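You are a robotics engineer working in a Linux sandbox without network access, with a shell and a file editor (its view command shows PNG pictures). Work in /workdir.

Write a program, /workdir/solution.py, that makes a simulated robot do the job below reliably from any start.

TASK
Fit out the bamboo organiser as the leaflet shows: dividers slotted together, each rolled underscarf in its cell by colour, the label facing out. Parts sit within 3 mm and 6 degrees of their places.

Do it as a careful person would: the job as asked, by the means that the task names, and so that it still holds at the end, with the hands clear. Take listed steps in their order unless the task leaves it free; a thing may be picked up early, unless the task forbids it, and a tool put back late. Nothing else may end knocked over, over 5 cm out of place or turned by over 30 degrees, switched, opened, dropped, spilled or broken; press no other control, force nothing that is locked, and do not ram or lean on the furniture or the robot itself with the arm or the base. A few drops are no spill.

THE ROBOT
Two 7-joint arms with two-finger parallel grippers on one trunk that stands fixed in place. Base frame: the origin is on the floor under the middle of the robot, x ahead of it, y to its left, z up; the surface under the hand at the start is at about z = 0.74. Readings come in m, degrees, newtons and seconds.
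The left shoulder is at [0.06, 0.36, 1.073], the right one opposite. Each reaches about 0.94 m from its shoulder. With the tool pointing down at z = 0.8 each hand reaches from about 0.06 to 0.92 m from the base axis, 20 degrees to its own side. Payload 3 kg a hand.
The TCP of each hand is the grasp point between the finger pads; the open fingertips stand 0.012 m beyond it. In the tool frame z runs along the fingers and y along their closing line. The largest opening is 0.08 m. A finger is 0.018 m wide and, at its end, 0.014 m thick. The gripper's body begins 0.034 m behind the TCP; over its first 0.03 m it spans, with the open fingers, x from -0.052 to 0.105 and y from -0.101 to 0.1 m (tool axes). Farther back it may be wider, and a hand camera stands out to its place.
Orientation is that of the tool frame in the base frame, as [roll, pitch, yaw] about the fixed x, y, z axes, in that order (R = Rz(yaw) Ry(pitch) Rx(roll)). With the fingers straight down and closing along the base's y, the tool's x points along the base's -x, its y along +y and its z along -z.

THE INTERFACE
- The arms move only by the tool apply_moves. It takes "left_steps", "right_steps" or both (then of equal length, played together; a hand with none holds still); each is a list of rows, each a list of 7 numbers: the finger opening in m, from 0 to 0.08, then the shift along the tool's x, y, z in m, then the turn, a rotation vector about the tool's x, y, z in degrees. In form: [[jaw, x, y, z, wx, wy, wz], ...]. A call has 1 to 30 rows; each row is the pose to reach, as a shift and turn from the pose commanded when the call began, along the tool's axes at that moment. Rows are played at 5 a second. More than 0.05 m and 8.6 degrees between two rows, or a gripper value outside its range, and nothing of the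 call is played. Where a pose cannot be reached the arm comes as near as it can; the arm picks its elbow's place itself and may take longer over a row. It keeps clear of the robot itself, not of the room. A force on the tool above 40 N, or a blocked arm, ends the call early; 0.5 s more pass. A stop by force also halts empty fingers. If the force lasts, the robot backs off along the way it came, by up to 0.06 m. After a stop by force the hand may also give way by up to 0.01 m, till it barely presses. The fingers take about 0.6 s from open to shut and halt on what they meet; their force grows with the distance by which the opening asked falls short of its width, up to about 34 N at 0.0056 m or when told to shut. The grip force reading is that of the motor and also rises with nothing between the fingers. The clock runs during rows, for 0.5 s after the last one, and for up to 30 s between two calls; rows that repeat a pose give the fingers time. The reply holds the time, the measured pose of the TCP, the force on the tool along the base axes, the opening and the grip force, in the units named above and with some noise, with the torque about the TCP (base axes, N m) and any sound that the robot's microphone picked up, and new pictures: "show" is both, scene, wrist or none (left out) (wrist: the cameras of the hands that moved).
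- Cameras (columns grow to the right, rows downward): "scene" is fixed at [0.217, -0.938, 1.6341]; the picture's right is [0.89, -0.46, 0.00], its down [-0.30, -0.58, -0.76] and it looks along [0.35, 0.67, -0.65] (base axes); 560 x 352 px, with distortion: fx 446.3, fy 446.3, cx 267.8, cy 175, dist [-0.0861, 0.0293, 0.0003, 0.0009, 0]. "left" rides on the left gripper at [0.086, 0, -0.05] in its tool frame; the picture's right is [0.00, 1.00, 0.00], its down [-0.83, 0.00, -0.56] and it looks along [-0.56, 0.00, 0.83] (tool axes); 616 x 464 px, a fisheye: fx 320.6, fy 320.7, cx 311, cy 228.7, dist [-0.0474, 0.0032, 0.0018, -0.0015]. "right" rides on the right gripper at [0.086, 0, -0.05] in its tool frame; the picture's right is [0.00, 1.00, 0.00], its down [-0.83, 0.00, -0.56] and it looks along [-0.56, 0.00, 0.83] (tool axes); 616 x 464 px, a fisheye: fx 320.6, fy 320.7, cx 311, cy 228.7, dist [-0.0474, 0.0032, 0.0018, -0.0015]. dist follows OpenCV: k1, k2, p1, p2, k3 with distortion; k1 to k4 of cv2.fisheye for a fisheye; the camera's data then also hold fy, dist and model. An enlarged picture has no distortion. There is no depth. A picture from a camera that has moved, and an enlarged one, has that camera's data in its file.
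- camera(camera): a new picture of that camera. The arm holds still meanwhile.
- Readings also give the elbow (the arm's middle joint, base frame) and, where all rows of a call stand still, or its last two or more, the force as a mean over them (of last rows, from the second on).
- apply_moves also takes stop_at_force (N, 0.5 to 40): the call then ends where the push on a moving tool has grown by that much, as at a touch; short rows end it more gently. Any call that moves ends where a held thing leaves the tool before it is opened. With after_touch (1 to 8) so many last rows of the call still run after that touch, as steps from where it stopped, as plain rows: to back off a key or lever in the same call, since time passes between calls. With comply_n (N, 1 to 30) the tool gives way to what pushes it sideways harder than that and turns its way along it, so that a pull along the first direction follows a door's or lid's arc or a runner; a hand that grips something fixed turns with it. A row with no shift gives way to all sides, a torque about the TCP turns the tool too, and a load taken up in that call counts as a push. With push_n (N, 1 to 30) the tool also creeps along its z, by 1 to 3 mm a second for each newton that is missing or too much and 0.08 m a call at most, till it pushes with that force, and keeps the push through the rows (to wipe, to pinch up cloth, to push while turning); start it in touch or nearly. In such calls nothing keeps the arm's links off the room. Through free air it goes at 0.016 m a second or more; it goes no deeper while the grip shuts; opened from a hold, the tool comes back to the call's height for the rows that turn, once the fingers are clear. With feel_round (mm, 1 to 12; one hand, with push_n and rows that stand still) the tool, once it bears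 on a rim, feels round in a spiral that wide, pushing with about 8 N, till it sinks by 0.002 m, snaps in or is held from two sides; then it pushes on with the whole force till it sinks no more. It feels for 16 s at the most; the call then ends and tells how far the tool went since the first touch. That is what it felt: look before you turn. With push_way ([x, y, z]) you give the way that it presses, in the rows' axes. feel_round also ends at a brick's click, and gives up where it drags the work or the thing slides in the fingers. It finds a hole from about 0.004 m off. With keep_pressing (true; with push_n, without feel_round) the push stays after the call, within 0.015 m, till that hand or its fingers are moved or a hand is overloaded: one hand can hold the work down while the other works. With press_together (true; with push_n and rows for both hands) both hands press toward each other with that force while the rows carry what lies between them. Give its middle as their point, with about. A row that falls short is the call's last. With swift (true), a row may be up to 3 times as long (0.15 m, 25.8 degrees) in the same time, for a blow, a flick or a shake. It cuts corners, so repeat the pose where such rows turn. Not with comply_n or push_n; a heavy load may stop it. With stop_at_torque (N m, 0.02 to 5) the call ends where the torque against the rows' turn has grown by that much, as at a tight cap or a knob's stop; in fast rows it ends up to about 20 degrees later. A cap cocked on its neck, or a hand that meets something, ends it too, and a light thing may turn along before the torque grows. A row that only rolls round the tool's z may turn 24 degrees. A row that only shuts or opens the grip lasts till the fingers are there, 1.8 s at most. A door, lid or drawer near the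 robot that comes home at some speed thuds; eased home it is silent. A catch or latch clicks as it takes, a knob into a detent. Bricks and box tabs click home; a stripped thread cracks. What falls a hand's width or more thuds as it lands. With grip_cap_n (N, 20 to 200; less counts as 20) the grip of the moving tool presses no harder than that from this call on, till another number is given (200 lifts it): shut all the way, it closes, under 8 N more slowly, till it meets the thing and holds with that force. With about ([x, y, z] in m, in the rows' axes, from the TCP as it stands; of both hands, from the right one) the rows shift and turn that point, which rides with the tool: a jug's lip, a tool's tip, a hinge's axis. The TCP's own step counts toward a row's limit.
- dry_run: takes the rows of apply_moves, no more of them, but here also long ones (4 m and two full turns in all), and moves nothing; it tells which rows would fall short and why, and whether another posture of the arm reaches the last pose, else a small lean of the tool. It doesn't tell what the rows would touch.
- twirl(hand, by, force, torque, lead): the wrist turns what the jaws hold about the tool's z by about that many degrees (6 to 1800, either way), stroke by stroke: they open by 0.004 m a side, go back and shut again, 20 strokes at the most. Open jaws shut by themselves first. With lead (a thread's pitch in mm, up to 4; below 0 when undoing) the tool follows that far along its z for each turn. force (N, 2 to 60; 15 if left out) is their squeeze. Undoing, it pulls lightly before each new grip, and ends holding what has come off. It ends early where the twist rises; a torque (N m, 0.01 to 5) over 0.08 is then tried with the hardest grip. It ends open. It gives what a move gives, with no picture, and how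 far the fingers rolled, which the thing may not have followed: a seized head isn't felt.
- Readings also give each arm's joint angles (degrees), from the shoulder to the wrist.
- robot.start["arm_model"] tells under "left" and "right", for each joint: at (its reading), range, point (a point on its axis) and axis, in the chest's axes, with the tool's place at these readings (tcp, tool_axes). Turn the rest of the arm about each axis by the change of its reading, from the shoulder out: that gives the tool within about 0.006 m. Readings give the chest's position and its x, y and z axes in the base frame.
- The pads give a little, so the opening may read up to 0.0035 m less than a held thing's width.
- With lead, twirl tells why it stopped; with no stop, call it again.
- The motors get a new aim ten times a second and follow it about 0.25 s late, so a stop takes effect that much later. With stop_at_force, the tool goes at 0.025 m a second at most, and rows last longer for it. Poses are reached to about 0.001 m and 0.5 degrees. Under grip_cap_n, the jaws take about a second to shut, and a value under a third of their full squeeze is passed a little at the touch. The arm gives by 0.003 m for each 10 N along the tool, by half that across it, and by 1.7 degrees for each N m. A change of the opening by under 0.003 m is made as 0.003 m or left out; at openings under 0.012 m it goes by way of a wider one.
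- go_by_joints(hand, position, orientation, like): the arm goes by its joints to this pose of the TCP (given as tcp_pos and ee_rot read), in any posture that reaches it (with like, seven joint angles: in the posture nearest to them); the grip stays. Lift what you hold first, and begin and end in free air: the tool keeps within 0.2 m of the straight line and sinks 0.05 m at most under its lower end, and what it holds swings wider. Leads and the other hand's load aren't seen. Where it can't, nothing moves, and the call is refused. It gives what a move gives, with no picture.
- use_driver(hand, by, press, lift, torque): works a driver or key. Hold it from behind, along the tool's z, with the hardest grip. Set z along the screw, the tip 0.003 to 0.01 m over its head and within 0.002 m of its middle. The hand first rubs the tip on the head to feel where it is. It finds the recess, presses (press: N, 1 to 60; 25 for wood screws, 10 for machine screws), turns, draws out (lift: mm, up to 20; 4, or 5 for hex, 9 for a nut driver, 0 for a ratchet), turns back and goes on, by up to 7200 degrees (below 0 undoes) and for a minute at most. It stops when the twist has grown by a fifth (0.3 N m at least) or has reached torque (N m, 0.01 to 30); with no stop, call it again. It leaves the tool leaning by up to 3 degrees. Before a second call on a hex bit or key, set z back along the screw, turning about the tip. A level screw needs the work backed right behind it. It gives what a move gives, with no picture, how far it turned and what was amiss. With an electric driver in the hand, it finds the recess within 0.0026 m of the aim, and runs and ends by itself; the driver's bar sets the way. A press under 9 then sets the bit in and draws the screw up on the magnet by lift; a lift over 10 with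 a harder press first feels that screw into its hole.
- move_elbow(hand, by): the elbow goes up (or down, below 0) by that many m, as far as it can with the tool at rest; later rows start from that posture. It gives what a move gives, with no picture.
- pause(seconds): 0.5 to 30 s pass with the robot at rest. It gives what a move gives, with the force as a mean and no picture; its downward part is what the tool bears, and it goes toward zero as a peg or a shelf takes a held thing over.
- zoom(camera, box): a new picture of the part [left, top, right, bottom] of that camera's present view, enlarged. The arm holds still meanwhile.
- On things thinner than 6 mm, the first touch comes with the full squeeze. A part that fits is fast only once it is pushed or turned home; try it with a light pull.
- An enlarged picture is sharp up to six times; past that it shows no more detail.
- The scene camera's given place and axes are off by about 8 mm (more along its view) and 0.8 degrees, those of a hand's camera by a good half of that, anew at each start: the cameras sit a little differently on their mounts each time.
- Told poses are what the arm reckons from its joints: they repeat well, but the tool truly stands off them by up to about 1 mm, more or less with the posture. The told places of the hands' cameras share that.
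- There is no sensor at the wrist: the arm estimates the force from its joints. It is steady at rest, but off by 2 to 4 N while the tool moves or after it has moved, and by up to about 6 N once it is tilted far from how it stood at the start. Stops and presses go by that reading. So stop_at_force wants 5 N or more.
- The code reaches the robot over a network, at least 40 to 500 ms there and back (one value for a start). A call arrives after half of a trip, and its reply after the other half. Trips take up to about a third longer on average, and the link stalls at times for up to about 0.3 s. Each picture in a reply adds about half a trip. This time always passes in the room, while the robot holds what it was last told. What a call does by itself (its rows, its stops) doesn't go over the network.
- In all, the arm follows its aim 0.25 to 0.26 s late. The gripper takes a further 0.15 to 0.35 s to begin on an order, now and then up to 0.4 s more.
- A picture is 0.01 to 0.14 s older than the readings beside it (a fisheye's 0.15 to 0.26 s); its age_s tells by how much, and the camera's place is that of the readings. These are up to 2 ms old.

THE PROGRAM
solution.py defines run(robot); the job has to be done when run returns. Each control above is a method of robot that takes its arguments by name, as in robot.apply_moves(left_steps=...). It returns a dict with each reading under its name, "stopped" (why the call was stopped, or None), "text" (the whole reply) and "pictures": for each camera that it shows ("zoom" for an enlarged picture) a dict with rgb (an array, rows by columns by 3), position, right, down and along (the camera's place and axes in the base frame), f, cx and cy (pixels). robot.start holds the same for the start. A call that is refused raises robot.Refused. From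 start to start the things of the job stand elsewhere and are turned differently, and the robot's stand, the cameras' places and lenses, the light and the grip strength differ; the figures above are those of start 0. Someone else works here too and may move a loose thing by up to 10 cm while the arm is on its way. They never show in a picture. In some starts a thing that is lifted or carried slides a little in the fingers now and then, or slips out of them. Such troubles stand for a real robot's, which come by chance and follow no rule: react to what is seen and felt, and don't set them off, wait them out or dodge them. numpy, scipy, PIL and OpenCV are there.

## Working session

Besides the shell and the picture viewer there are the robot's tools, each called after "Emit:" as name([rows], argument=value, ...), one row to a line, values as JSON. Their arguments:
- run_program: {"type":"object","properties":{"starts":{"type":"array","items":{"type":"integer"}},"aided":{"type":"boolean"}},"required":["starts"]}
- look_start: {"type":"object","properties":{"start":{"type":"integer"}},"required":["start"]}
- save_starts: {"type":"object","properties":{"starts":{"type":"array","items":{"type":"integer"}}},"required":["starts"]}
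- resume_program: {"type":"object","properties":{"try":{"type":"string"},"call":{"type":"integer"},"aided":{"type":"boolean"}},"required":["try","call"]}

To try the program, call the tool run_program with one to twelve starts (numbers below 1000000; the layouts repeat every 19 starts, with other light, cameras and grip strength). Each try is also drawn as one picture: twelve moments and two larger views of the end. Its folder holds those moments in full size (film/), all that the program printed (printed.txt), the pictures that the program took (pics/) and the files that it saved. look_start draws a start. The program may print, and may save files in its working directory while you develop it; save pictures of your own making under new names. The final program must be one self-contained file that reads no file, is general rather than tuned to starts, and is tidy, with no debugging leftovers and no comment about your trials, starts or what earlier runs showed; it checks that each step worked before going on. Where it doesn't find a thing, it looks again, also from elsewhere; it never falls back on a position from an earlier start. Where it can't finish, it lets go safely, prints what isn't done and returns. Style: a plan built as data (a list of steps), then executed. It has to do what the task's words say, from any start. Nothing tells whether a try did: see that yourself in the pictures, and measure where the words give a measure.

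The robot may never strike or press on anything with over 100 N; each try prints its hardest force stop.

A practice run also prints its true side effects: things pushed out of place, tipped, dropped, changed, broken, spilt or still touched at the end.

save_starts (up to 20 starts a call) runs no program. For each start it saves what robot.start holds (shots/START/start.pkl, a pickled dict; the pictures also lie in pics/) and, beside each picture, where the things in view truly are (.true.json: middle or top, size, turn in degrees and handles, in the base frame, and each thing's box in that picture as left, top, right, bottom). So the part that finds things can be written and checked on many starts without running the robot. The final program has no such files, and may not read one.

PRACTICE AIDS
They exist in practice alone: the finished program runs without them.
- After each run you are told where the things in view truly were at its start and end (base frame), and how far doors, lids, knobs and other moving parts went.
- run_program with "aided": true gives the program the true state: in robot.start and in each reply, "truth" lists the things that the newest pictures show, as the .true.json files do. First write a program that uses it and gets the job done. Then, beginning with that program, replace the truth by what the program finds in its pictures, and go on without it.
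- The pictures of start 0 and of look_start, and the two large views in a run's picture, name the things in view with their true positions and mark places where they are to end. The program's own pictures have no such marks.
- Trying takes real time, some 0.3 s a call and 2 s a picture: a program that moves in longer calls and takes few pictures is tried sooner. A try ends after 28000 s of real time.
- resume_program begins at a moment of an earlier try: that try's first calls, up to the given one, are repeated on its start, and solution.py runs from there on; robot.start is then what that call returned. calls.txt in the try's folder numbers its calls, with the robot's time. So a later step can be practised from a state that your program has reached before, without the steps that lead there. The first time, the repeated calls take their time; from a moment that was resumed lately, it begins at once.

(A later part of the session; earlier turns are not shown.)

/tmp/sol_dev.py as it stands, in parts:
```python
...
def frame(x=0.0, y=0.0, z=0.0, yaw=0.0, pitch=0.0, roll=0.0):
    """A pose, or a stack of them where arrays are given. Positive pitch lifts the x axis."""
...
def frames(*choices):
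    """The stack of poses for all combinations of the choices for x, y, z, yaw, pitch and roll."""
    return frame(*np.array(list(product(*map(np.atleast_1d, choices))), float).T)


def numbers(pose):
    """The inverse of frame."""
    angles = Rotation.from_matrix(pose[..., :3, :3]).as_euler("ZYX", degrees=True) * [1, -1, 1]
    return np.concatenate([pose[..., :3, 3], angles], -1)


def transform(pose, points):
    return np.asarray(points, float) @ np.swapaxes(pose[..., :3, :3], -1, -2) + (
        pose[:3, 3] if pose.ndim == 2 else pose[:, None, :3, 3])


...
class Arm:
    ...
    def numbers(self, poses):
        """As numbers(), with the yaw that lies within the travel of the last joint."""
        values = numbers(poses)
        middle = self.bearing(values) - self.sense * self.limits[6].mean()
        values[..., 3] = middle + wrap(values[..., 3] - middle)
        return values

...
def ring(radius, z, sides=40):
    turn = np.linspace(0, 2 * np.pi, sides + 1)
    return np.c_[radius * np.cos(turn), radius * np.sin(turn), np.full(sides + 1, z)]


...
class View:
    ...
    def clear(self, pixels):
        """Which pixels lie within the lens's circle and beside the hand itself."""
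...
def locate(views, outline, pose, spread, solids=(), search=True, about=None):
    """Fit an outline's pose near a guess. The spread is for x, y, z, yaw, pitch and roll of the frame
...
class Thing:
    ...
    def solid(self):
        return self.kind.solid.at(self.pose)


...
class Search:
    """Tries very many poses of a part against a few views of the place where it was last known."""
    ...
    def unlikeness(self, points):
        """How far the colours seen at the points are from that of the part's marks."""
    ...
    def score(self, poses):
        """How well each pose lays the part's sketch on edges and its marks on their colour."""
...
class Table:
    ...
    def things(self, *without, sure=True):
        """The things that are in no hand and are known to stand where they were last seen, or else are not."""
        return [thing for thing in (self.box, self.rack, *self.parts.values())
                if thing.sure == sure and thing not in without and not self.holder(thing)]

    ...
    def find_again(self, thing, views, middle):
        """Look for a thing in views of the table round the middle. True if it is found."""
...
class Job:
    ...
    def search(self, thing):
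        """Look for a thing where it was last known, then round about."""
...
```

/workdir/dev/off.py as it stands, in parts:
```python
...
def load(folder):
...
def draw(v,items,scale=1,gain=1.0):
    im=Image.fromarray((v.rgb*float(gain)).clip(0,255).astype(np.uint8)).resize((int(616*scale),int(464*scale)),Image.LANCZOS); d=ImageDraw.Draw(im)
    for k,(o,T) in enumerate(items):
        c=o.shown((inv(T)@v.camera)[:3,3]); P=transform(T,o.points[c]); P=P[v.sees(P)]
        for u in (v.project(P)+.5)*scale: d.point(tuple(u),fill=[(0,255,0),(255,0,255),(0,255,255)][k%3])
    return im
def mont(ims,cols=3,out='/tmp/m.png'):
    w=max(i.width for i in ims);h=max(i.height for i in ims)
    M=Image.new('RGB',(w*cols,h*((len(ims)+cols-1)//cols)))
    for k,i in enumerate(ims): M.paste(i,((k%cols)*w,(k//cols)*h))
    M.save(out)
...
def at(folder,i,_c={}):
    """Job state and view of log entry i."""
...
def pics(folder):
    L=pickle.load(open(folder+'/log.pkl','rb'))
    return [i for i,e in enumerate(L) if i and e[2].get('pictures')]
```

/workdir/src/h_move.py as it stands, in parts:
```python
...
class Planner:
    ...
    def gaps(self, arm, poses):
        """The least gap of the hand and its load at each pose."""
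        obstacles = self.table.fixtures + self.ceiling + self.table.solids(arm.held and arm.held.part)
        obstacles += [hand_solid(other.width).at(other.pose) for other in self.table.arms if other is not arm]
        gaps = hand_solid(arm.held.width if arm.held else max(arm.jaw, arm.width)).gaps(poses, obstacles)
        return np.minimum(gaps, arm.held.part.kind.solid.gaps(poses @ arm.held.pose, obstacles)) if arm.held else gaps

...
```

Emit:
run_program(starts=[90,91,92,93,94,95], aided=true)

```text
start 90: the program ran to its end; ended at 454 s after 198 calls; force stops 0; side effects: none; picture: runs/020_start90/film.png
truly, at the start (base frame, m): bamboo organiser middle [0.658, 0.109, 0.765], turned -99.0 degrees; long divider middle [0.585, 0.433, 0.765], turned 15.0 degrees; short divider middle [0.604, 0.359, 0.765], turned 15.0 degrees; long divider middle [0.595, 0.396, 0.765], turned 15.0 degrees; short divider middle [0.614, 0.322, 0.765], turned 15.0 degrees; label card middle [0.623, 0.286, 0.768], turned 15.0 degrees; rolled underscarf middle [0.538, -0.157, 0.774], turned 105.0 degrees; rolled underscarf middle [0.687, -0.259, 0.774], turned 135.0 degrees; rolled underscarf middle [0.485, -0.065, 0.774], turned 56.0 degrees; rolled underscarf middle [0.733, -0.061, 0.774], turned -133.0 degrees; rolled underscarf middle [0.613, -0.233, 0.774], turned -82.0 degrees; rolled underscarf middle [0.617, -0.097, 0.774], turned -44.0 degrees; rolled underscarf middle [0.476, -0.264, 0.774], turned 27.0 degrees; rolled underscarf middle [0.608, -0.299, 0.774], turned -178.0 degrees; rolled underscarf middle [0.761, -0.135, 0.774], turned 84.0 degrees; short arm middle [0.524, -0.365, 0.754], turned 0.0 degrees
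truly, at the end (base frame, m): bamboo organiser middle [0.655, 0.109, 0.765], turned -99.0 degrees; long divider middle [0.631, 0.113, 0.768], turned -99.0 degrees; short divider middle [0.664, 0.14, 0.768], turned 171.0 degrees; long divider middle [0.685, 0.104, 0.768], turned 81.0 degrees; short divider middle [0.653, 0.077, 0.768], turned 171.0 degrees; label card middle [0.625, 0.281, 0.767], turned 15.0 degrees; rolled underscarf middle [0.538, -0.157, 0.774], turned 105.0 degrees; rolled underscarf middle [0.687, -0.259, 0.774], turned 135.0 degrees; rolled underscarf middle [0.485, -0.065, 0.774], turned 56.0 degrees; rolled underscarf middle [0.733, -0.061, 0.774], turned -133.0 degrees; rolled underscarf middle [0.613, -0.233, 0.774], turned -82.0 degrees; rolled underscarf middle [0.617, -0.097, 0.774], turned -44.0 degrees; rolled underscarf middle [0.476, -0.264, 0.774], turned 27.0 degrees; rolled underscarf middle [0.608, -0.299, 0.774], turned -178.0 degrees; rolled underscarf middle [0.761, -0.135, 0.774], turned 84.0 degrees; short arm middle [0.524, -0.365, 0.754], turned 0.0 degrees
#38 fit the second long divider: the second long divider is no longer between the fingers
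#82 fit the first long divider: the first long divider is no longer between the fingers
#114 fit the second short divider: the second short divider is no longer between the fingers
#160 fit the first short divider: the first short divider is no longer between the fingers
#198 All parts are seen to sit in their places.
#198 cpu 47 real 222

start 91: the program ran to its end; ended at 298 s after 117 calls; force stops 0; side effects: none; picture: runs/020_start91/film.png
truly, at the start (base frame, m): bamboo organiser middle [0.672, 0.076, 0.765], turned 172.0 degrees; long divider middle [0.593, 0.394, 0.765], turned 38.0 degrees; short divider middle [0.639, 0.334, 0.765], turned 38.0 degrees; long divider middle [0.616, 0.364, 0.765], turned 38.0 degrees; short divider middle [0.662, 0.304, 0.765], turned 38.0 degrees; label card middle [0.685, 0.274, 0.768], turned 38.0 degrees; rolled underscarf middle [0.626, -0.23, 0.774], turned 114.0 degrees; rolled underscarf middle [0.788, -0.306, 0.774], turned 118.0 degrees; rolled underscarf middle [0.52, -0.097, 0.774], turned -5.0 degrees; rolled underscarf middle [0.751, -0.098, 0.774], turned 77.0 degrees; rolled underscarf middle [0.381, -0.163, 0.774], turned 164.0 degrees; rolled underscarf middle [0.622, -0.076, 0.774], turned -55.0 degrees; rolled underscarf middle [0.456, -0.195, 0.774], turned 106.0 degrees; rolled underscarf middle [0.667, -0.318, 0.774], turned -4.0 degrees; rolled underscarf middle [0.811, -0.232, 0.774], turned 78.0 degrees; divider rack middle [0.639, 0.334, 0.748], turned -52.0 degrees
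truly, at the end (base frame, m): bamboo organiser middle [0.672, 0.074, 0.765], turned 173.0 degrees; long divider middle [0.676, 0.098, 0.768], turned -8.0 degrees; short divider middle [0.682, 0.213, 0.742], turned -6.0 degrees; long divider middle [0.669, 0.044, 0.768], turned -8.0 degrees; short divider middle [0.641, 0.076, 0.768], turned -97.0 degrees; label card middle [0.685, 0.274, 0.768], turned 38.0 degrees; rolled underscarf middle [0.626, -0.23, 0.774], turned 114.0 degrees; rolled underscarf middle [0.788, -0.306, 0.774], turned 118.0 degrees; rolled underscarf middle [0.52, -0.097, 0.774], turned -5.0 degrees; rolled underscarf middle [0.751, -0.098, 0.774], turned 77.0 degrees; rolled underscarf middle [0.381, -0.163, 0.774], turned 164.0 degrees; rolled underscarf middle [0.622, -0.076, 0.774], turned -55.0 degrees; rolled underscarf middle [0.456, -0.195, 0.774], turned 106.0 degrees; rolled underscarf middle [0.667, -0.318, 0.774], turned -4.0 degrees; rolled underscarf middle [0.811, -0.232, 0.774], turned 78.0 degrees
#59 fit the first long divider: the first long divider is no longer between the fingers
#74 fit the second short divider: the second short divider is no longer between the fingers
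#107 fit the first short divider: the first short divider is no longer between the fingers
#116 fit the first short divider: neither hand can bring the first short divider to its place
#116 fit the first short divider: neither hand can bring the first short divider to its place
#116 fit the first short divider: neither hand can bring the first short divider to its place
#116 fit the first short divider: neither hand can bring the first short divider to its place
#116 fit the first short divider: neither hand can bring the first short divider to its place
#117 Not done: fit the first short divider; clear the hands
#117 cpu 28 real 135

start 92: the program ran to its end; ended at 314 s after 106 calls; force stops 0; side effects: none; picture: runs/020_start92/film.png
truly, at the start (base frame, m): bamboo organiser middle [0.685, 0.165, 0.765], turned 25.0 degrees; long divider middle [0.727, 0.513, 0.765], turned -18.0 degrees; short divider middle [0.704, 0.441, 0.765], turned -18.0 degrees; long divider middle [0.716, 0.477, 0.765], turned -18.0 degrees; short divider middle [0.692, 0.404, 0.765], turned -18.0 degrees; label card middle [0.681, 0.368, 0.768], turned -18.0 degrees; rolled underscarf middle [0.771, -0.113, 0.774], turned 76.0 degrees; rolled underscarf middle [0.851, -0.227, 0.774], turned 129.0 degrees; rolled underscarf middle [0.623, -0.054, 0.774], turned -71.0 degrees; rolled underscarf middle [0.855, -0.06, 0.774], turned 142.0 degrees; rolled underscarf middle [0.575, -0.225, 0.774], turned -152.0 degrees; rolled underscarf middle [0.864, 0.046, 0.774], turned 92.0 degrees; rolled underscarf middle [0.496, -0.03, 0.774], turned -126.0 degrees; rolled underscarf middle [0.684, -0.135, 0.774], turned 108.0 degrees; rolled underscarf middle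 [0.756, -0.032, 0.774], turned -94.0 degrees; short arm middle [0.624, -0.315, 0.754], turned 0.0 degrees
truly, at the end (base frame, m): bamboo organiser middle [0.683, 0.165, 0.765], turned 25.0 degrees; long divider middle [0.717, 0.376, 0.763], turned -19.0 degrees; short divider middle [0.704, 0.441, 0.765], turned -18.0 degrees; long divider middle [0.671, 0.193, 0.768], turned -155.0 degrees; short divider middle [0.693, 0.406, 0.765], turned -18.0 degrees; label card middle [0.679, 0.364, 0.767], turned -18.0 degrees; rolled underscarf middle [0.771, -0.113, 0.774], turned 76.0 degrees; rolled underscarf middle [0.851, -0.227, 0.774], turned 129.0 degrees; rolled underscarf middle [0.623, -0.054, 0.774], turned -71.0 degrees; rolled underscarf middle [0.855, -0.06, 0.774], turned 142.0 degrees; rolled underscarf middle [0.575, -0.225, 0.774], turned -152.0 degrees; rolled underscarf middle [0.864, 0.046, 0.774], turned 92.0 degrees; rolled underscarf middle [0.496, -0.03, 0.774], turned -126.0 degrees; rolled underscarf middle [0.684, -0.135, 0.774], turned 108.0 degrees; rolled underscarf middle [0.756, -0.032, 0.774], turned -94.0 degrees
#41 fit the second long divider: the second long divider is no longer between the fingers
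#88 fit the first long divider: the first long divider is no longer between the fingers
#105 fit the first long divider: neither hand can bring the first long divider to its place
#105 fit the first long divider: neither hand can bring the first long divider to its place
#105 fit the first long divider: neither hand can bring the first long divider to its place
#105 fit the first long divider: neither hand can bring the first long divider to its place
#105 fit the first long divider: neither hand can bring the first long divider to its place
#106 Not done: fit the first long divider; fit the second short divider; fit the first short divider; clear the hands
#106 cpu 37 real 151

start 93: the program ran to its end; ended at 208 s after 80 calls; force stops 0; side effects: none; picture: runs/020_start93/film.png
truly, at the start (base frame, m): bamboo organiser middle [0.7, 0.063, 0.765], turned 2.0 degrees; long divider middle [0.66, 0.351, 0.765], turned 26.0 degrees; short divider middle [0.693, 0.283, 0.765], turned 26.0 degrees; long divider middle [0.677, 0.317, 0.765], turned 26.0 degrees; short divider middle [0.71, 0.248, 0.765], turned 26.0 degrees; label card middle [0.726, 0.214, 0.768], turned 26.0 degrees; rolled underscarf middle [0.722, -0.239, 0.774], turned 82.0 degrees; rolled underscarf middle [0.829, -0.311, 0.774], turned -95.0 degrees; rolled underscarf middle [0.513, -0.061, 0.774], turned 31.0 degrees; rolled underscarf middle [0.807, -0.092, 0.774], turned -79.0 degrees; rolled underscarf middle [0.588, -0.315, 0.774], turned -65.0 degrees; rolled underscarf middle [0.702, -0.086, 0.774], turned -53.0 degrees; rolled underscarf middle [0.642, -0.215, 0.774], turned -118.0 degrees; rolled underscarf middle [0.682, -0.336, 0.774], turned -78.0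 degrees; rolled underscarf middle [0.867, -0.23, 0.774], turned 124.0 degrees; divider rack middle [0.693, 0.283, 0.748], turned -64.0 degrees
truly, at the end (base frame, m): bamboo organiser middle [0.7, 0.063, 0.765], turned 2.0 degrees; long divider middle [0.658, 0.354, 0.765], turned 27.0 degrees; short divider middle [0.53, -0.022, 0.77], turned -15.0 degrees; long divider middle [0.555, -0.011, 0.775], turned -6.0 degrees; short divider middle [0.709, 0.252, 0.765], turned 27.0 degrees; label card middle [0.727, 0.214, 0.767], turned 26.0 degrees; rolled underscarf middle [0.722, -0.239, 0.774], turned 82.0 degrees; rolled underscarf middle [0.829, -0.311, 0.774], turned -95.0 degrees; rolled underscarf middle [0.513, -0.061, 0.774], turned 31.0 degrees; rolled underscarf middle [0.807, -0.092, 0.774], turned -79.0 degrees; rolled underscarf middle [0.588, -0.315, 0.774], turned -65.0 degrees; rolled underscarf middle [0.702, -0.086, 0.774], turned -53.0 degrees; rolled underscarf middle [0.642, -0.215, 0.774], turned -118.0 degrees; rolled underscarf middle [0.682, -0.336, 0.774], turned -78.0 degrees; rolled underscarf middle [0.867, -0.23, 0.774], turned 124.0 degrees
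#39 fit the second long divider: the second long divider is no longer between the fingers
#57 fit the second long divider: the second long divider is not where it was
#61 fit the second long divider: the second long divider is not where it was
#65 fit the second long divider: the second long divider is not where it was
#69 fit the second long divider: the second long divider is not where it was
#73 fit the second long divider: the second long divider is not where it was
#80 Not done: fit the second long divider; fit the first long divider; fit the second short divider; fit the first short divider; clear the hands
#80 cpu 20 real 109

start 94: the program ran to its end; ended at 174 s after 79 calls; force stops 0; side effects: none; picture: runs/020_start94/film.png
truly, at the start (base frame, m): bamboo organiser middle [0.6, 0.063, 0.765], turned -98.0 degrees; long divider middle [0.686, 0.407, 0.765], turned -16.0 degrees; short divider middle [0.666, 0.334, 0.765], turned -16.0 degrees; long divider middle [0.676, 0.37, 0.765], turned -16.0 degrees; short divider middle [0.655, 0.297, 0.765], turned -16.0 degrees; label card middle [0.645, 0.26, 0.768], turned -16.0 degrees; rolled underscarf middle [0.576, -0.19, 0.774], turned 106.0 degrees; rolled underscarf middle [0.804, -0.311, 0.774], turned 98.0 degrees; rolled underscarf middle [0.474, -0.151, 0.774], turned -134.0 degrees; rolled underscarf middle [0.699, -0.1, 0.774], turned -13.0 degrees; rolled underscarf middle [0.542, -0.361, 0.774], turned -62.0 degrees; rolled underscarf middle [0.607, -0.115, 0.774], turned 65.0 degrees; rolled underscarf middle [0.327, -0.102, 0.774], turned 171.0 degrees; rolled underscarf middle [0.615, -0.314, 0.774], turned -14.0 degrees; rolled underscarf middle [0.672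, -0.192, 0.774], turned 103.0 degrees; divider rack middle [0.666, 0.334, 0.748], turned -106.0 degrees
truly, at the end (base frame, m): bamboo organiser middle [0.6, 0.063, 0.765], turned -98.0 degrees; long divider middle [0.686, 0.407, 0.765], turned -16.0 degrees; short divider middle [0.4, 0.0, 0.76], turned 0.0 degrees; long divider middle [0.623, 0.225, 0.75], turned -36.0 degrees; short divider middle [0.399, 0.08, 0.76], turned 0.0 degrees; label card middle [0.647, 0.265, 0.767], turned -16.0 degrees; rolled underscarf middle [0.576, -0.19, 0.774], turned 106.0 degrees; rolled underscarf middle [0.804, -0.311, 0.774], turned 98.0 degrees; rolled underscarf middle [0.474, -0.151, 0.774], turned -134.0 degrees; rolled underscarf middle [0.699, -0.1, 0.774], turned -13.0 degrees; rolled underscarf middle [0.542, -0.361, 0.774], turned -62.0 degrees; rolled underscarf middle [0.607, -0.115, 0.774], turned 65.0 degrees; rolled underscarf middle [0.327, -0.102, 0.774], turned 171.0 degrees; rolled underscarf middle [0.615, -0.314, 0.774], turned -14.0 degrees; rolled underscarf middle [0.672, -0.192, 0.774], turned 103.0 degrees; short arm middle [0.524, -0.415, 0.754], turned 0.0 degrees
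#39 fit the second long divider: the second long divider is no longer between the fingers
#70 fit the second long divider: neither hand can bring the second long divider to its place
#71 fit the second long divider: neither hand can bring the second long divider to its place
#71 fit the second long divider: neither hand can bring the second long divider to its place
#71 fit the second long divider: neither hand can bring the second long divider to its place
#71 fit the second long divider: neither hand can bring the second long divider to its place
#79 Not done: fit the second long divider; fit the first long divider; fit the second short divider; fit the first short divider; clear the hands
#79 cpu 20 real 87

start 95: the program ran to its end; ended at 681 s after 256 calls; force stops 0; side effects: none; picture: runs/020_start95/film.png
truly, at the start (base frame, m): bamboo organiser middle [0.65, 0.07, 0.765], turned 163.0 degrees; long divider middle [0.574, 0.407, 0.765], turned -3.0 degrees; short divider middle [0.57, 0.331, 0.765], turned -3.0 degrees; long divider middle [0.572, 0.369, 0.765], turned -3.0 degrees; short divider middle [0.568, 0.294, 0.765], turned -3.0 degrees; label card middle [0.566, 0.256, 0.768], turned -3.0 degrees; rolled underscarf middle [0.617, -0.222, 0.774], turned 69.0 degrees; rolled underscarf middle [0.884, -0.285, 0.774], turned -144.0 degrees; rolled underscarf middle [0.457, -0.083, 0.774], turned -155.0 degrees; rolled underscarf middle [0.754, -0.134, 0.774], turned -22.0 degrees; rolled underscarf middle [0.39, -0.292, 0.774], turned 158.0 degrees; rolled underscarf middle [0.663, -0.109, 0.774], turned -28.0 degrees; rolled underscarf middle [0.427, -0.163, 0.774], turned -180.0 degrees; rolled underscarf middle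 [0.577, -0.298, 0.774], turned 164.0 degrees; rolled underscarf middle [0.574, -0.147, 0.774], turned 79.0 degrees; divider rack middle [0.57, 0.331, 0.748], turned -93.0 degrees
truly, at the end (base frame, m): bamboo organiser middle [0.652, 0.068, 0.765], turned 162.0 degrees; long divider middle [0.66, 0.091, 0.768], turned -18.0 degrees; short divider middle [0.675, 0.197, 0.742], turned -28.0 degrees; long divider middle [0.643, 0.039, 0.768], turned 162.0 degrees; short divider middle [0.621, 0.075, 0.768], turned 72.0 degrees; label card middle [0.566, 0.26, 0.767], turned -3.0 degrees; rolled underscarf middle [0.617, -0.222, 0.774], turned 69.0 degrees; rolled underscarf middle [0.884, -0.285, 0.774], turned -144.0 degrees; rolled underscarf middle [0.457, -0.083, 0.774], turned -155.0 degrees; rolled underscarf middle [0.754, -0.134, 0.774], turned -22.0 degrees; rolled underscarf middle [0.39, -0.292, 0.774], turned 158.0 degrees; rolled underscarf middle [0.663, -0.109, 0.774], turned -28.0 degrees; rolled underscarf middle [0.427, -0.163, 0.774], turned -180.0 degrees; rolled underscarf middle [0.577, -0.298, 0.774], turned 164.0 degrees; rolled underscarf middle [0.574, -0.147, 0.774], turned 79.0 degrees; short arm middle [0.524, -0.415, 0.754], turned 0.0 degrees
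#40 fit the second long divider: the second long divider is no longer between the fingers
#73 fit the first long divider: the first long divider is no longer between the fingers
#106 fit the second short divider: the second short divider is no longer between the fingers
#146 fit the second short divider: the fingers did not get hold of the second short divider
#168 fit the second short divider: the second short divider is not where it was
#200 fit the second short divider: the fingers did not get hold of the second short divider
#246 fit the first short divider: the first short divider is no longer between the fingers
#255 fit the first short divider: neither hand can bring the first short divider to its place
#255 fit the first short divider: neither hand can bring the first short divider to its place
#255 fit the first short divider: neither hand can bring the first short divider to its place
#255 fit the first short divider: neither hand can bring the first short divider to its place
#255 fit the first short divider: neither hand can bring the first short divider to its place
#256 Not done: fit the first short divider; clear the hands
#256 cpu 113 real 354
```

```bash
cd /workdir/dev; cat > found.py <<'E'
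import sys,glob,re,numpy as np
for f in sorted(glob.glob('/workdir/runs/%s_start*'%sys.argv[1])):
    print('==',f[-3:])
    for l in open(f+'/notes.txt'):
        if 'found' in l:
            a,b=l.split('['); print('  ',a.replace(' found','').replace(' divider',''),np.array(b.split(']')[0].split(),float).round().astype(int).tolist())
E
python found.py 020; python -W ignore - <<'E'
from off import *
ims=[]
for run,idx in (('020_start91',(110,114)),('020_start92',(99,103)),('020_start93',(42,57)),('020_start93',(61,73)),('020_start94',(42,46)),('020_start95',(249,253))):
    f='/workdir/runs/'+run; P=pics(f)
    for i in idx:
        i=min(P,key=lambda p:abs(p-i)); job,v=at(f,i); ims.append(draw(v,[],0.75,150/np.percentile(v.rgb,95)))
mont(ims,4)
E
```

```text
== t90
   #47 second long  [645, 158, 778, 108, 15, -94]
   #91 first long  [588, 416, 776, 9, -1, -1]
   #123 second short  [619, 304, 759, 15, 0, 92]
   #169 first short  [592, 315, 759, 32, 0, 84]
== t91
   #83 second short  [662, 304, 764, 37, -1, 0]
   #116 first short  [683, 214, 743, -6, -1, -92]
== t92
   #50 second long  [711, 193, 777, 16, 16, 98]
   #105 first long  [909, 221, 764, 90, 0, 137]
== t93
   #48 second long  [676, 298, 763, 26, 0, 94]
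== t94
   #48 second long  [623, 224, 753, 144, 0, -122]
== t95
   #49 second long  [600, 229, 760, -9, 0, 0]
   #82 first long  [638, 123, 792, -16, -16, 1]
   #139 second short  [604, 94, 793, 82, 2, -86]
   #163 second short  [652, 25, 802, -16, 1, -118]
   #193 second short  [664, 82, 803, 162, 1, 118]
   #210 second short  [591, 92, 792, 89, 1, -89]
   #255 first short  [674, 197, 743, 152, 1, 84]
```

View /tmp/m.png

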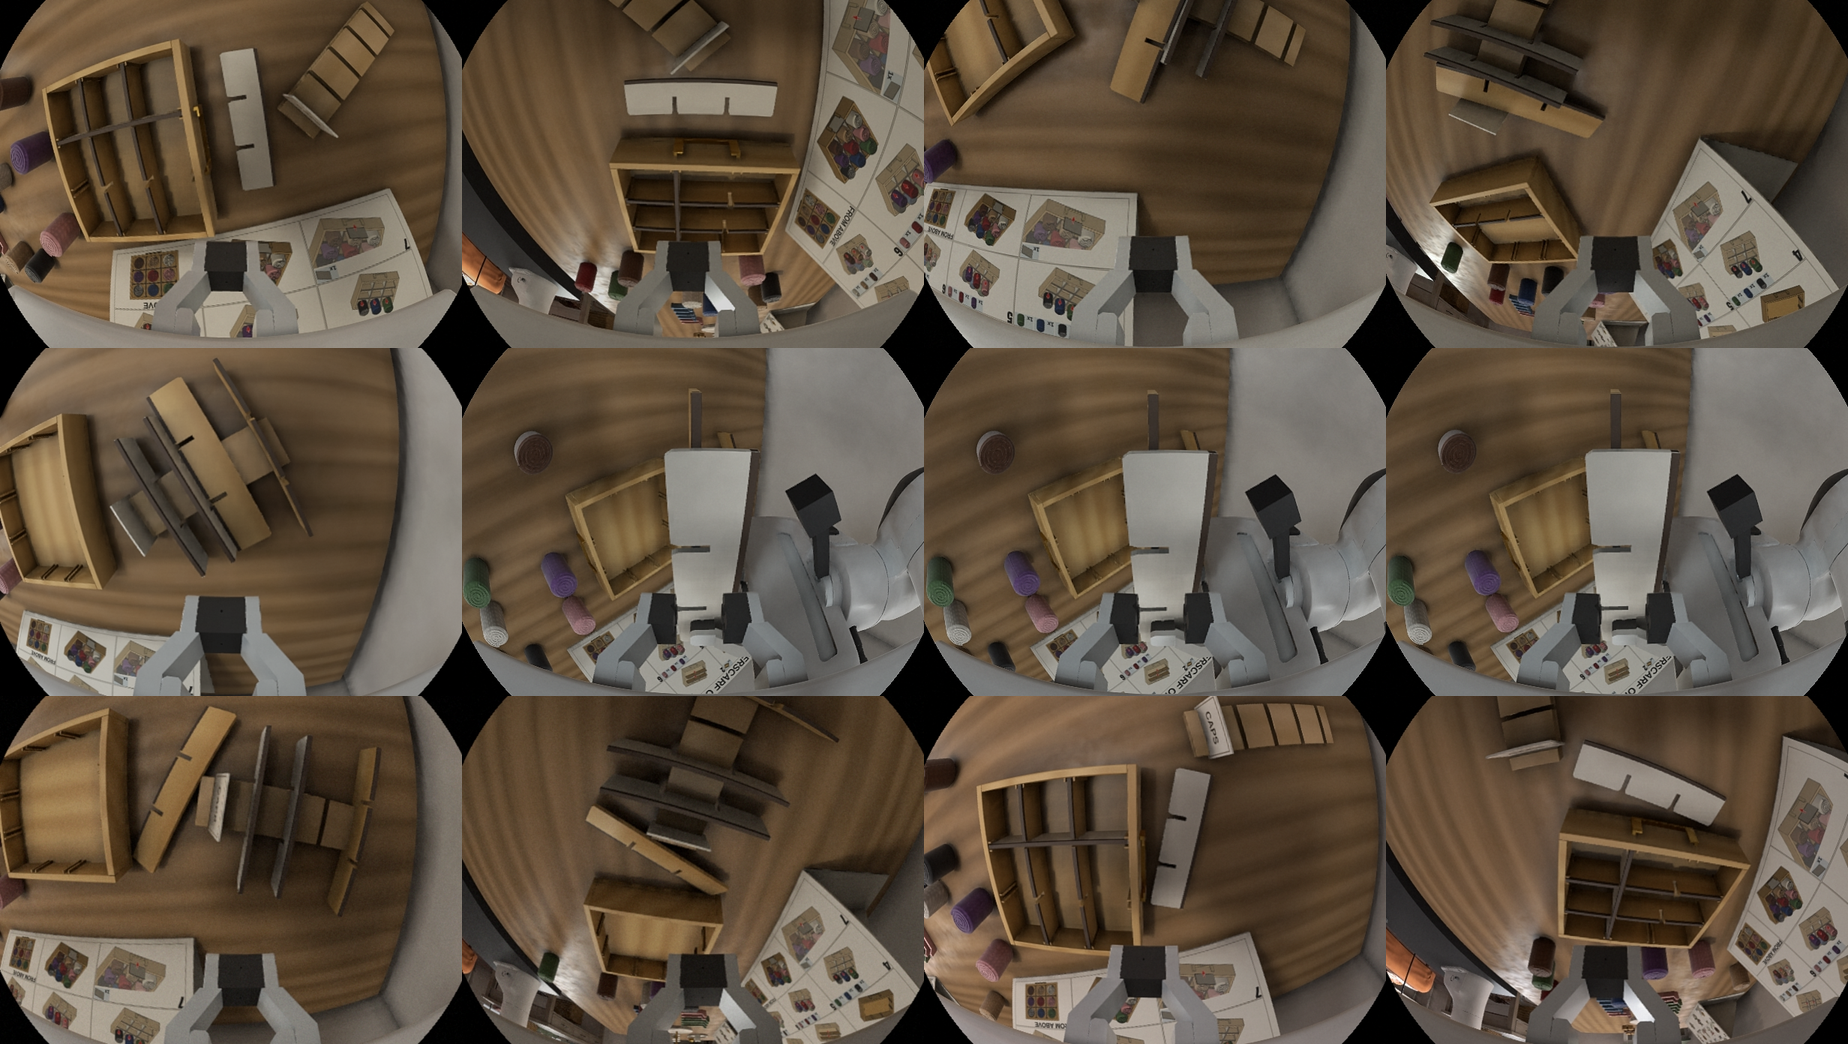

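```bash
cd /workdir/dev; cat cases.py t44.py; python trace.py 020_start95 139 168 | cut -c1-150; python trace.py 020_start95 194 201 | cut -c1-150;  python trace.py 020_start93 49 54 | cut -c1-150
```

```text
from off import *
import re
def word(n): return 'rolled' if 'roll' in n else 'long' if 'long' in n else 'short divider' if 'short' in n else 'label'
def cases(pattern='016_*'):
    out=[]
    for f in sorted(glob.glob('/workdir/runs/'+pattern)):
        lines=open(f+'/printed.txt').read().split('\n')
        for a,b in zip(lines,lines[1:]):
            m=re.match(r'#(\d+) fit the (.*?): (.*)',a); n=re.match(r'#(\d+) fit the (.*?): (looked|.*is lost)',b)
            if m and n and m[2]==n[2]: out.append((f,m[2],int(m[1]),int(n[1])))
    return out
def case(f,name,a,b):
    ids=[i for i in pics(f) if a<i<=b]
    job,_=at(f,ids[0]); views=[]; truth={}
    for i in ids:
        j,v=at(f,i); v.arm=getattr(job,v.arm.side); views.append(v)
        for t in v.truth: truth[(t['name'],tuple(np.round(t['centre'],3)))]=t
    return job,views,list(truth.values())
if __name__=='__main__':
    for c in cases():
        job,views,truth=case(*c); T=job.table; part=T.parts[c[1]]
        cand=[t for t in truth if word(c[1]) in t['name']]
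        known=[t for t in T.things(part) if t.kind is part.kind]
        free=[t for t in cand if all(norm(np.array(t['centre'])*1000-k.pose[:3,3])>6 for k in known)]
        print(c[0][-7:],c[1],c[2],len(views),part.pose[:3,3].round(0),[((np.array(t['centre'])*1000).round(0).tolist(),t['yaw'],t['tilt']) for t in free])
    print(free[0])
from cases import *
import sol_dev
sol_dev.note=lambda *a: None
for c in cases():
    if not re.search(sys.argv[1],c[0][-2:]+' '+c[1]): continue
    job,views,truth=case(*c); T=job.table; part=T.parts[c[1]]; t0=time.time(); part.home=None; T.fixtures=T.fixtures[:4]
    ok=T.find_again(part,views,part.pose[:2,3]); pose=part.pose
    cand=[t for t in truth if word(c[1]) in t['name']]
    t=min(cand,key=lambda t:norm(np.array(t['centre'])*1000-pose[:3,3]))
    s='%s %s %s %s err %s tilt %.0f/%s %.0fs'%(c[0][-2:],c[1],ok,pose[:3,3].round(0),(pose[:3,3]-np.array(t['centre'])*1000).round(1),angle_between(pose[:3,2],UP),t['tilt'],time.time()-t0)
    if ok and part.home is None:
        try: w=job.planner.way(part,raised(T.box.pose@LEAFLET[part.name],14*(part.kind is LABEL))); s+=' -> %s %s %s %.0f'%(w.part.name,w.arm.side,w.then if isinstance(w.then,str) else 'hand',w.cost)
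        except Setback as e: s+=' -> NO WAY'
    print(s,flush=True)
139 l  1  hand [472. 292. 928.  -9.  12.  -0.] F[ 0.5  1.5 -0.3] w0.0
140 l 14  hand [616. 151. 856. -98.  -2.  -4.] F[0.1 2.  0.1] w56.4
141 l  1  hand [616. 151. 856. -98.  -2.  -4.] F[ 0.2  2.2 -0.2] w56.4
142 l 10G hand [616. 154. 811. -99.  -1.  -4.] F[ 2.3  0.6 -0.4] w56.4
143 l 12G hand [615. 156. 804. -99.  -2.  -3.] F[ 2.  -0.5  0. ] w56.4 STOP row 12): the force on t
144 l  1  hand [615. 155. 806. -99.  -2.  -4.] F[ 3.2 -0.2  2.7] w0.0
145 l  1  hand [614. 156. 804. -99.  -2.  -4.] F[-0.5  0.7  2.1] w55.6
146 l  6  hand [619. 153. 857. -99.  -2.  -4.] F[ 0.7  1.  -0.9] w56.0
147 l  6  hand [619. 152. 899. -99.  -2.  -4.] F[ 1.5  0.4 -1.2] w56.0
148 l 12  hand [640.  79. 929. -26. -14.   0.] F[2.8 1.  0.1] w56.0
149 l  1  hand [640.  79. 929. -26. -14.   0.] F[3.2 0.5 0.1] w56.0
150 l 13  hand [594.  78. 932.  54.   6.  -0.] F[ 1.4  1.1 -0.8] w56.0
151 l  1  hand [593.  78. 931.  54.   6.  -0.] F[ 1.5  0.7 -0.7] w56.0
152 l 21  hand [ 612.  117.  931. -106.    6.    0.] F[-0.2  0.7 -1.1] w56.0
153 l  1  hand [ 612.  116.  931. -106.    6.    0.] F[-0.2  0.9 -1.2] w56.0
154 l 12  hand [569. 113. 928. -26.  12.  -0.] F[ 0.2 -0.5  0. ] w56.0
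155 l  1  hand [569. 114. 928. -26.  12.  -0.] F[ 0.3 -0.8  0.2] w56.0
156 l  6  hand [796. 100. 933. -20.   2.  -0.] F[ 0.2  0.  -0.1] w56.0
157 l  1  hand [796.  99. 933. -20.   2.  -0.] F[ 0.4 -0.2 -0.8] w56.0
158 l 11  hand [795.  76. 931.  61.   6.   0.] F[ 0.5 -0.4 -0.9] w56.0
159 l  1  hand [795.  76. 931.  61.   6.   0.] F[ 1.6  0.  -0.9] w56.0
160 l 21  hand [ 812.  132.  957. -100.    6.   -0.] F[ 0.1 -0.8 -1.4] w56.0
161 l  1  hand [812. 132. 957. -99.   6.   0.] F[ 0.1 -0.9 -1.4] w56.0
162 l 12  hand [768. 109. 929. -20.  12.  -0.] F[ 0.2  0.5 -0.1] w56.0
163 l  1  hand [768. 109. 929. -20.  12.  -0.] F[ 0.2  0.8 -0.1] w56.0
164 l  0  hand [768. 108. 929. -20.  12.  -0.] F[0.  0.6 0.5] w56.0
165 l 12  hand [ 439.  360. 1179.   -0.    0.   -0.] F[ 0.7 -0.6 -2.3] w56.0
166 r  0  hand [ 439. -360. 1179.   -0.   -0.    0.] F[-1.  -0.3  0.6] w80.0
167 r 14  hand [603.  70. 857. -16.   1. -28.] F[-0.6  0.4  2.3] w56.0
168 r  1  hand [602.  71. 857. -16.   1. -28.] F[-0.6  0.1  2.4] w56.0
194 l  7  hand [731.  92. 857. -18.  -1. -28.] F[ 3.  -1.6 -0.1] w56.0
195 l  1  hand [731.  92. 856. -18.  -1. -28.] F[ 2.7 -0.9 -0.3] w56.0
196 l 11G hand [724.  69. 816. -18.  -2. -29.] F[ 2.7 -0.9  1.7] w56.0
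197 l 11G hand [721.  64. 806. -18.  -1. -29.] F[ 2.4 -0.1  1.5] w56.0
198 l  1  hand [722.  64. 806. -18.  -1. -28.] F[ 2.2 -0.9  1.9] w0.0
199 l  1  hand [721.  64. 806. -18.  -1. -29.] F[ 1.8 -2.5  2. ] w56.0
200 l  6  hand [731.  90. 857. -18.  -1. -28.] F[ 1.7 -0.7  0.1] w56.0
201 l  6  hand [731.  90. 900. -18.  -1. -28.] F[-0.2 -0.3  0.8] w56.0
49 l  6  hand [731. 320. 826.  26.   0.   4.] F[-2.   0.   1.5] w55.8
50 l  1  hand [731. 320. 825.  26.   0.   4.] F[-1.4  0.3  0.4] w55.8
51 l 11G hand [730. 324. 780.  26.   0.   5.] F[-0.3 -0.7  1.2] w55.8
52 l 12G hand [730. 325. 768.  26.   0.   5.] F[-1.  -1.1  0.2] w55.8
53 l  1  hand [730. 324. 768.  26.   0.   4.] F[-1.5 -1.2  0.5] w42.9
54 l  7  part [-17.7 234.1  96.   23.9   0.3  94.2] inhand [-60.3   0.   -5.1  -0.1] F[-2.7  0.2 -1.1] w42.9
```

```bash
cd /workdir/dev; cat > mkcases.py <<'E'
from off import *
def word(n): return 'rolled' if 'roll' in n else 'long' if 'long' in n else 'short divider' if 'short' in n else 'label'
out=[]
for f in sorted(glob.glob('/workdir/runs/'+sys.argv[1])):
    L=pickle.load(open(f+'/log.pkl','rb')); group=[]; last=None
    for i,e in enumerate(L):
        if i<27 or not e[2].get('pictures') or e[3]['step'].startswith('survey'): continue
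        un=[n for n,(p,s,h) in e[3]['things'].items() if not s and not any(a[4] and a[4][0]==n for a in e[3]['arms'].values())]
        side=list(e[2]['pictures'])[0]
        if not un or e[2][side+'_tcp_pos'][2]<0.885 or e[3]['arms'][side][4]: group=[]; last=None; continue
        if un[0]!=last: group=[]; k=0; last=un[0]
        group.append(i)
        if len(group)==4:
            pose=e[3]['things'][last][0]; mid=(pose[:2,3]+np.vstack([[0,0],ring(200,0,6)[:6,:2]])).clip((380,-380),(820,400))[k%7]
            truth={(t['name'],tuple(np.round(t['centre'],2))):t for j in group for t in L[j][2]['truth']}
            known=[p for n,(p,s,h) in e[3]['things'].items() if s and n not in('box','rack') and word(n)==word(last)]
            free=[t for t in truth.values() if word(last) in t['name'] and all(norm(np.array(t['centre'])*1000-p[:3,3])>9 for p in known)]
            free.sort(key=lambda t:norm(np.array(t['centre'][:2])*1000-mid))
            c=dict(name=last,mid=mid,start=L[0][2],log={j:L[j] for j in group},truth=free[0] if free else None)
            c['start']={k_:v for k_,v in c['start'].items() if k_!='pictures'}
            pickle.dump(c,open('/workdir/dev/cs/%s_%s_%03d.pkl'%(f[14:17],f.split('start')[1],group[0]),'wb'))
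            group=[]; k+=1
E
mkdir -p cs; python -W ignore mkcases.py '01[78]_*'; python -W ignore mkcases.py '020_*'; ls cs | wc -l; du -sh cs
cat > t48.py <<'E'
from off import *
import off, sol_dev, re
def loadcase(p):
    c=pickle.load(open(p,'rb')); L={0:(0,0,c['start']),**c['log']}; d=at.__defaults__[0]; d.clear(); d[p]=L
    ids=list(c['log']); job,_=at(p,ids[0]); views=[]
    for i in ids:
        j,v=at(p,i); v.arm=getattr(job,v.arm.side); views.append(v)
    return c,job,views
def one(p):
    c,job,views=loadcase(p); T=job.table; part=T.parts[c['name']]; t0=time.time(); t=c['truth']; N=[]
    sol_dev.note=lambda *a: N.append(a) if a[0]=='cand' else None
    ok=T.find_again(part,views,c['mid']); tc=np.array(t['centre'])*1000 if t else np.full(3,np.nan)
    near=abs(tc[:2]-c['mid']).max()<150; err=norm(part.pose[:3,3]-tc)
    verdict=('ok' if err<4 else 'WRONG') if ok else ('MISS' if near else 'none')
    return '%s %-5s %s true %s %s/%s found %s %.0fs %s'%(p[-14:-4],verdict,c['name'][:12],tc.round(),t and t['yaw'],t and t['tilt'],numbers(part.pose).round() if ok else '',time.time()-t0,[n[1:] for n in N[:2]])
if __name__=='__main__':
    from multiprocessing import Pool
    P=[p for p in sorted(glob.glob('/workdir/dev/cs/*.pkl')) if re.search(sys.argv[1],p[-14:]+pickle.load(open(p,'rb'))['name'])]
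    with Pool(2) as pool:
        for s in pool.imap(one,P): print(re.sub(r'\. +|\.(?=\])',' ',s),flush=True)
E
time OMP_NUM_THREADS=1 python -W ignore t48.py divider
```

```text
68
225M	cs
017_76_077 ok    second short true [578 280 759 ] -4.0/90 found [578 280 760 -4 -0 88 ] 7s []
017_76_094 ok    first short  true [509 235 742 ] -30.0/90 found [509 235 742 150 0 89 ] 7s []
017_77_045 ok    second long  true [590 169 760 ] 6.0/0 found [590 169 760 6 -0 0 ] 8s []
017_77_095 ok    second short true [637 230 777 ] 16.0/0 found [637 230 776 16 0 -0 ] 7s []
017_78_040 ok    second long  true [717 426 765 ] -9.0/0 found [718 426 766 -9 -0 0 ] 8s []
017_78_076 ok    first long d true [727 344 790 ] 24.0/87 found [727 344 791 24 -2 87 ] 7s []
017_79_045 ok    second long  true [692 84 773 ] -33.0/94 found [691 85 774 147 -14 -94 ] 8s []
017_79_125 ok    first short  true [700 268 758 ] 29.0/92 found [700 268 759 29 12 -87 ] 7s []
017_80_075 ok    second short true [614 305 759 ] -22.0/90 found [615 305 760 158 -0 -86 ] 7s []
017_80_092 ok    first short  true [475 191 760 ] -5.0/0 found [476 191 760 -5 -0 0 ] 7s []
017_81_042 MISS  second long  true [720 259 774 ] -15.0/40 found  8s []
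017_81_050 WRONG second long  true [720 259 774 ] -15.0/40 found [ 720 251 792 -15 -3 -102 ] 7s []
017_81_066 WRONG second long  true [726 243 764 ] -11.0/72 found [ 730 244 783 -12 -7 -126 ] 8s []
017_81_097 ok    first long d true [720 358 759 ] -16.0/90 found [721 359 760 -16 -0 84 ] 8s []
017_82_042 ok    second long  true [686 278 776 ] -3.0/11 found [686 278 777 -3 11 2 ] 8s []
017_82_070 ok    first long d true [644 376 755 ] -1.0/90 found [645 376 756 -1 8 -85 ] 8s []
017_83_042 ok    second long  true [518 434 774 ] -7.0/40 found [519 434 776 -7 -1 38 ] 8s []
018_85_056 ok    first long d true [620 315 759 ] -28.0/90 found [620 315 760 152 -0 -86 ] 8s []
018_89_091 ok    first short  true [719 190 760 ] 4.0/0 found [718 190 760 4 -0 0 ] 7s []
020_90_041 ok    second long  true [645 159 777 ] -72.0/98 found [645 158 778 108 15 -94 ] 8s []
020_90_085 ok    first long d true [588 417 777 ] 9.0/0 found [588 416 776 9 -1 -1 ] 7s []
020_90_117 ok    second short true [619 305 759 ] 15.0/90 found [619 304 759 15 0 92 ] 7s []
020_90_163 ok    first short  true [592 314 759 ] 32.0/90 found [592 315 759 32 -0 84 ] 7s []
020_91_062 ok    first long d true [676 100 768 ] -8.0/0 found [676 100 768 172 -1 0 ] 0s []
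020_91_077 ok    second short true [662 304 765 ] 37.0/0 found [662 304 764 37 -1 -0 ] 7s []
020_91_110 ok    first short  true [682 213 742 ] -6.0/90 found [683 214 743 -6 -1 -92 ] 7s []
020_92_044 ok    second long  true [711 194 776 ] 16.0/92 found [711 193 777 16 15 98 ] 8s []
020_92_091 MISS  first long d true [717 376 763 ] -19.0/72 found  7s []
020_92_099 WRONG first long d true [717 376 763 ] -19.0/72 found [909 221 764 90 0 137 ] 8s []
020_93_042 ok    second long  true [675 298 759 ] 26.0/90 found [676 298 763 26 0 94 ] 8s []
020_94_042 ok    second long  true [624 225 751 ] -36.0/116 found [ 623 224 753 144 -0 -122 ] 8s []
020_95_043 ok    second long  true [601 228 760 ] -9.0/0 found [600 229 760 -9 -0 0 ] 8s []
020_95_076 ok    first long d true [638 122 792 ] -16.0/16 found [638 123 792 -16 -16 1 ] 8s []
020_95_109 MISS  second short true [605 93 791 ] -99.0/90 found  8s []
020_95_117 none  second short true [605 93 791 ] -99.0/90 found  7s []
020_95_125 none  second short true [605 93 791 ] -99.0/90 found  8s []
020_95_133 ok    second short true [605 93 791 ] -99.0/90 found [604 94 793 82 2 -86 ] 7s []
020_95_149 MISS  second short true [591 93 791 ] -90.0/89 found  8s []
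020_95_157 WRONG second short true [591 93 791 ] -90.0/89 found [ 652 25 802 -16 1 -118 ] 7s []
020_95_171 MISS  second short true [591 93 791 ] -90.0/89 found  7s []
020_95_180 none  second short true [591 93 791 ] -90.0/89 found  7s []
020_95_204 ok    second short true [591 92 791 ] -91.0/89 found [591 92 792 89 1 -89 ] 7s []
020_95_249 ok    first short  true [675 197 742 ] -28.0/90 found [674 197 743 152 1 84 ] 7s []
real	2m36.584s
user	5m5.878s
sys	0m3.375s
```

```bash
cd /workdir/dev; cat > t49.py <<'E'
from t48 import *
ims=[]
for key in sys.argv[1:]:
    c,job,views=loadcase('/workdir/dev/cs/%s.pkl'%key); T=job.table; part=T.parts[c['name']]; t=c['truth']
    solids=T.fixtures[:2]+T.solids(part); S=Search(part,views,solids)
    tc=np.array(t['centre'])*1000
    P=frames(*tc,t['yaw'],0,(t['tilt'],-t['tilt'])); sc=S.score(P); p=P[sc.argmax()]
    Q=p@frame(*(np.random.randn(3000,6)*[1,1,1,.7,.7,3]).T); sq=S.score(Q); q=Q[sq.argmax()]
    pose,res=locate(views,part.kind.outline,q,[2,.5,.5,.4,.4,3],solids[1:],about=q)
    marks=S.unlikeness(transform(q,part.kind.marks))
    print(key,'score',sc.round(2),sq.max().round(2),'marks',marks.mean().round(2),'gap',[(n.name[:9],g) for n in T.things(part) if (g:=round(part.kind.solid.gaps(p[None],[n.solid])[0],1))<4],'support',round(res.support,2),res.count,numbers(inv(p)@pose).round(1))
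    ims+=[draw(v,[(part.kind.outline,p)],1,150/np.percentile(v.rgb,95)).crop((130,40,500,340)) for v in views]
mont(ims,4)
E
python -W ignore t49.py 017_81_042 017_81_066 020_92_091 020_95_109 020_95_149
```

```text
017_81_042 score [0.01 0.22] 0.25 marks 0.1 gap [('rack', np.float64(0.4)), ('second sh', np.float64(-5.9))] support 0.68 885 [ 1.7  0.3 -0.2  1.8 -1.   0.8]
017_81_066 score [0.06 0.12] 0.17 marks 0.13 gap [('rack', np.float64(-1.1)), ('second sh', np.float64(2.0)), ('label', np.float64(-8.7))] support 0.44 821 [ 2.3 -0.2 -0.2  1.9 -1.5  6.8]
020_92_091 score [0.02 0.04] 0.08 marks 0.21 gap [('rack', np.float64(-1.6)), ('second sh', np.float64(-4.6)), ('label', np.float64(-1.2))] support 0.37 515 [-4.6  0.2 -1.6  1.5 -0.6  5.7]
020_95_109 score [0.22 0.08] 0.27 marks 0.12 gap [('box', np.float64(-1.2)), ('first lon', np.float64(-1.3)), ('second lo', np.float64(-2.0))] support 0.66 755 [-0.6  1.   0.4 -0.9 -0.6 -2.9]
020_95_149 score [0.17 0.07] 0.27 marks 0.13 gap [('box', np.float64(-1.6)), ('first lon', np.float64(-1.6)), ('second lo', np.float64(-2.3))] support 0.69 747 [-1.3  1.1  0.1 -0.9 -0.1 -3.5]
```

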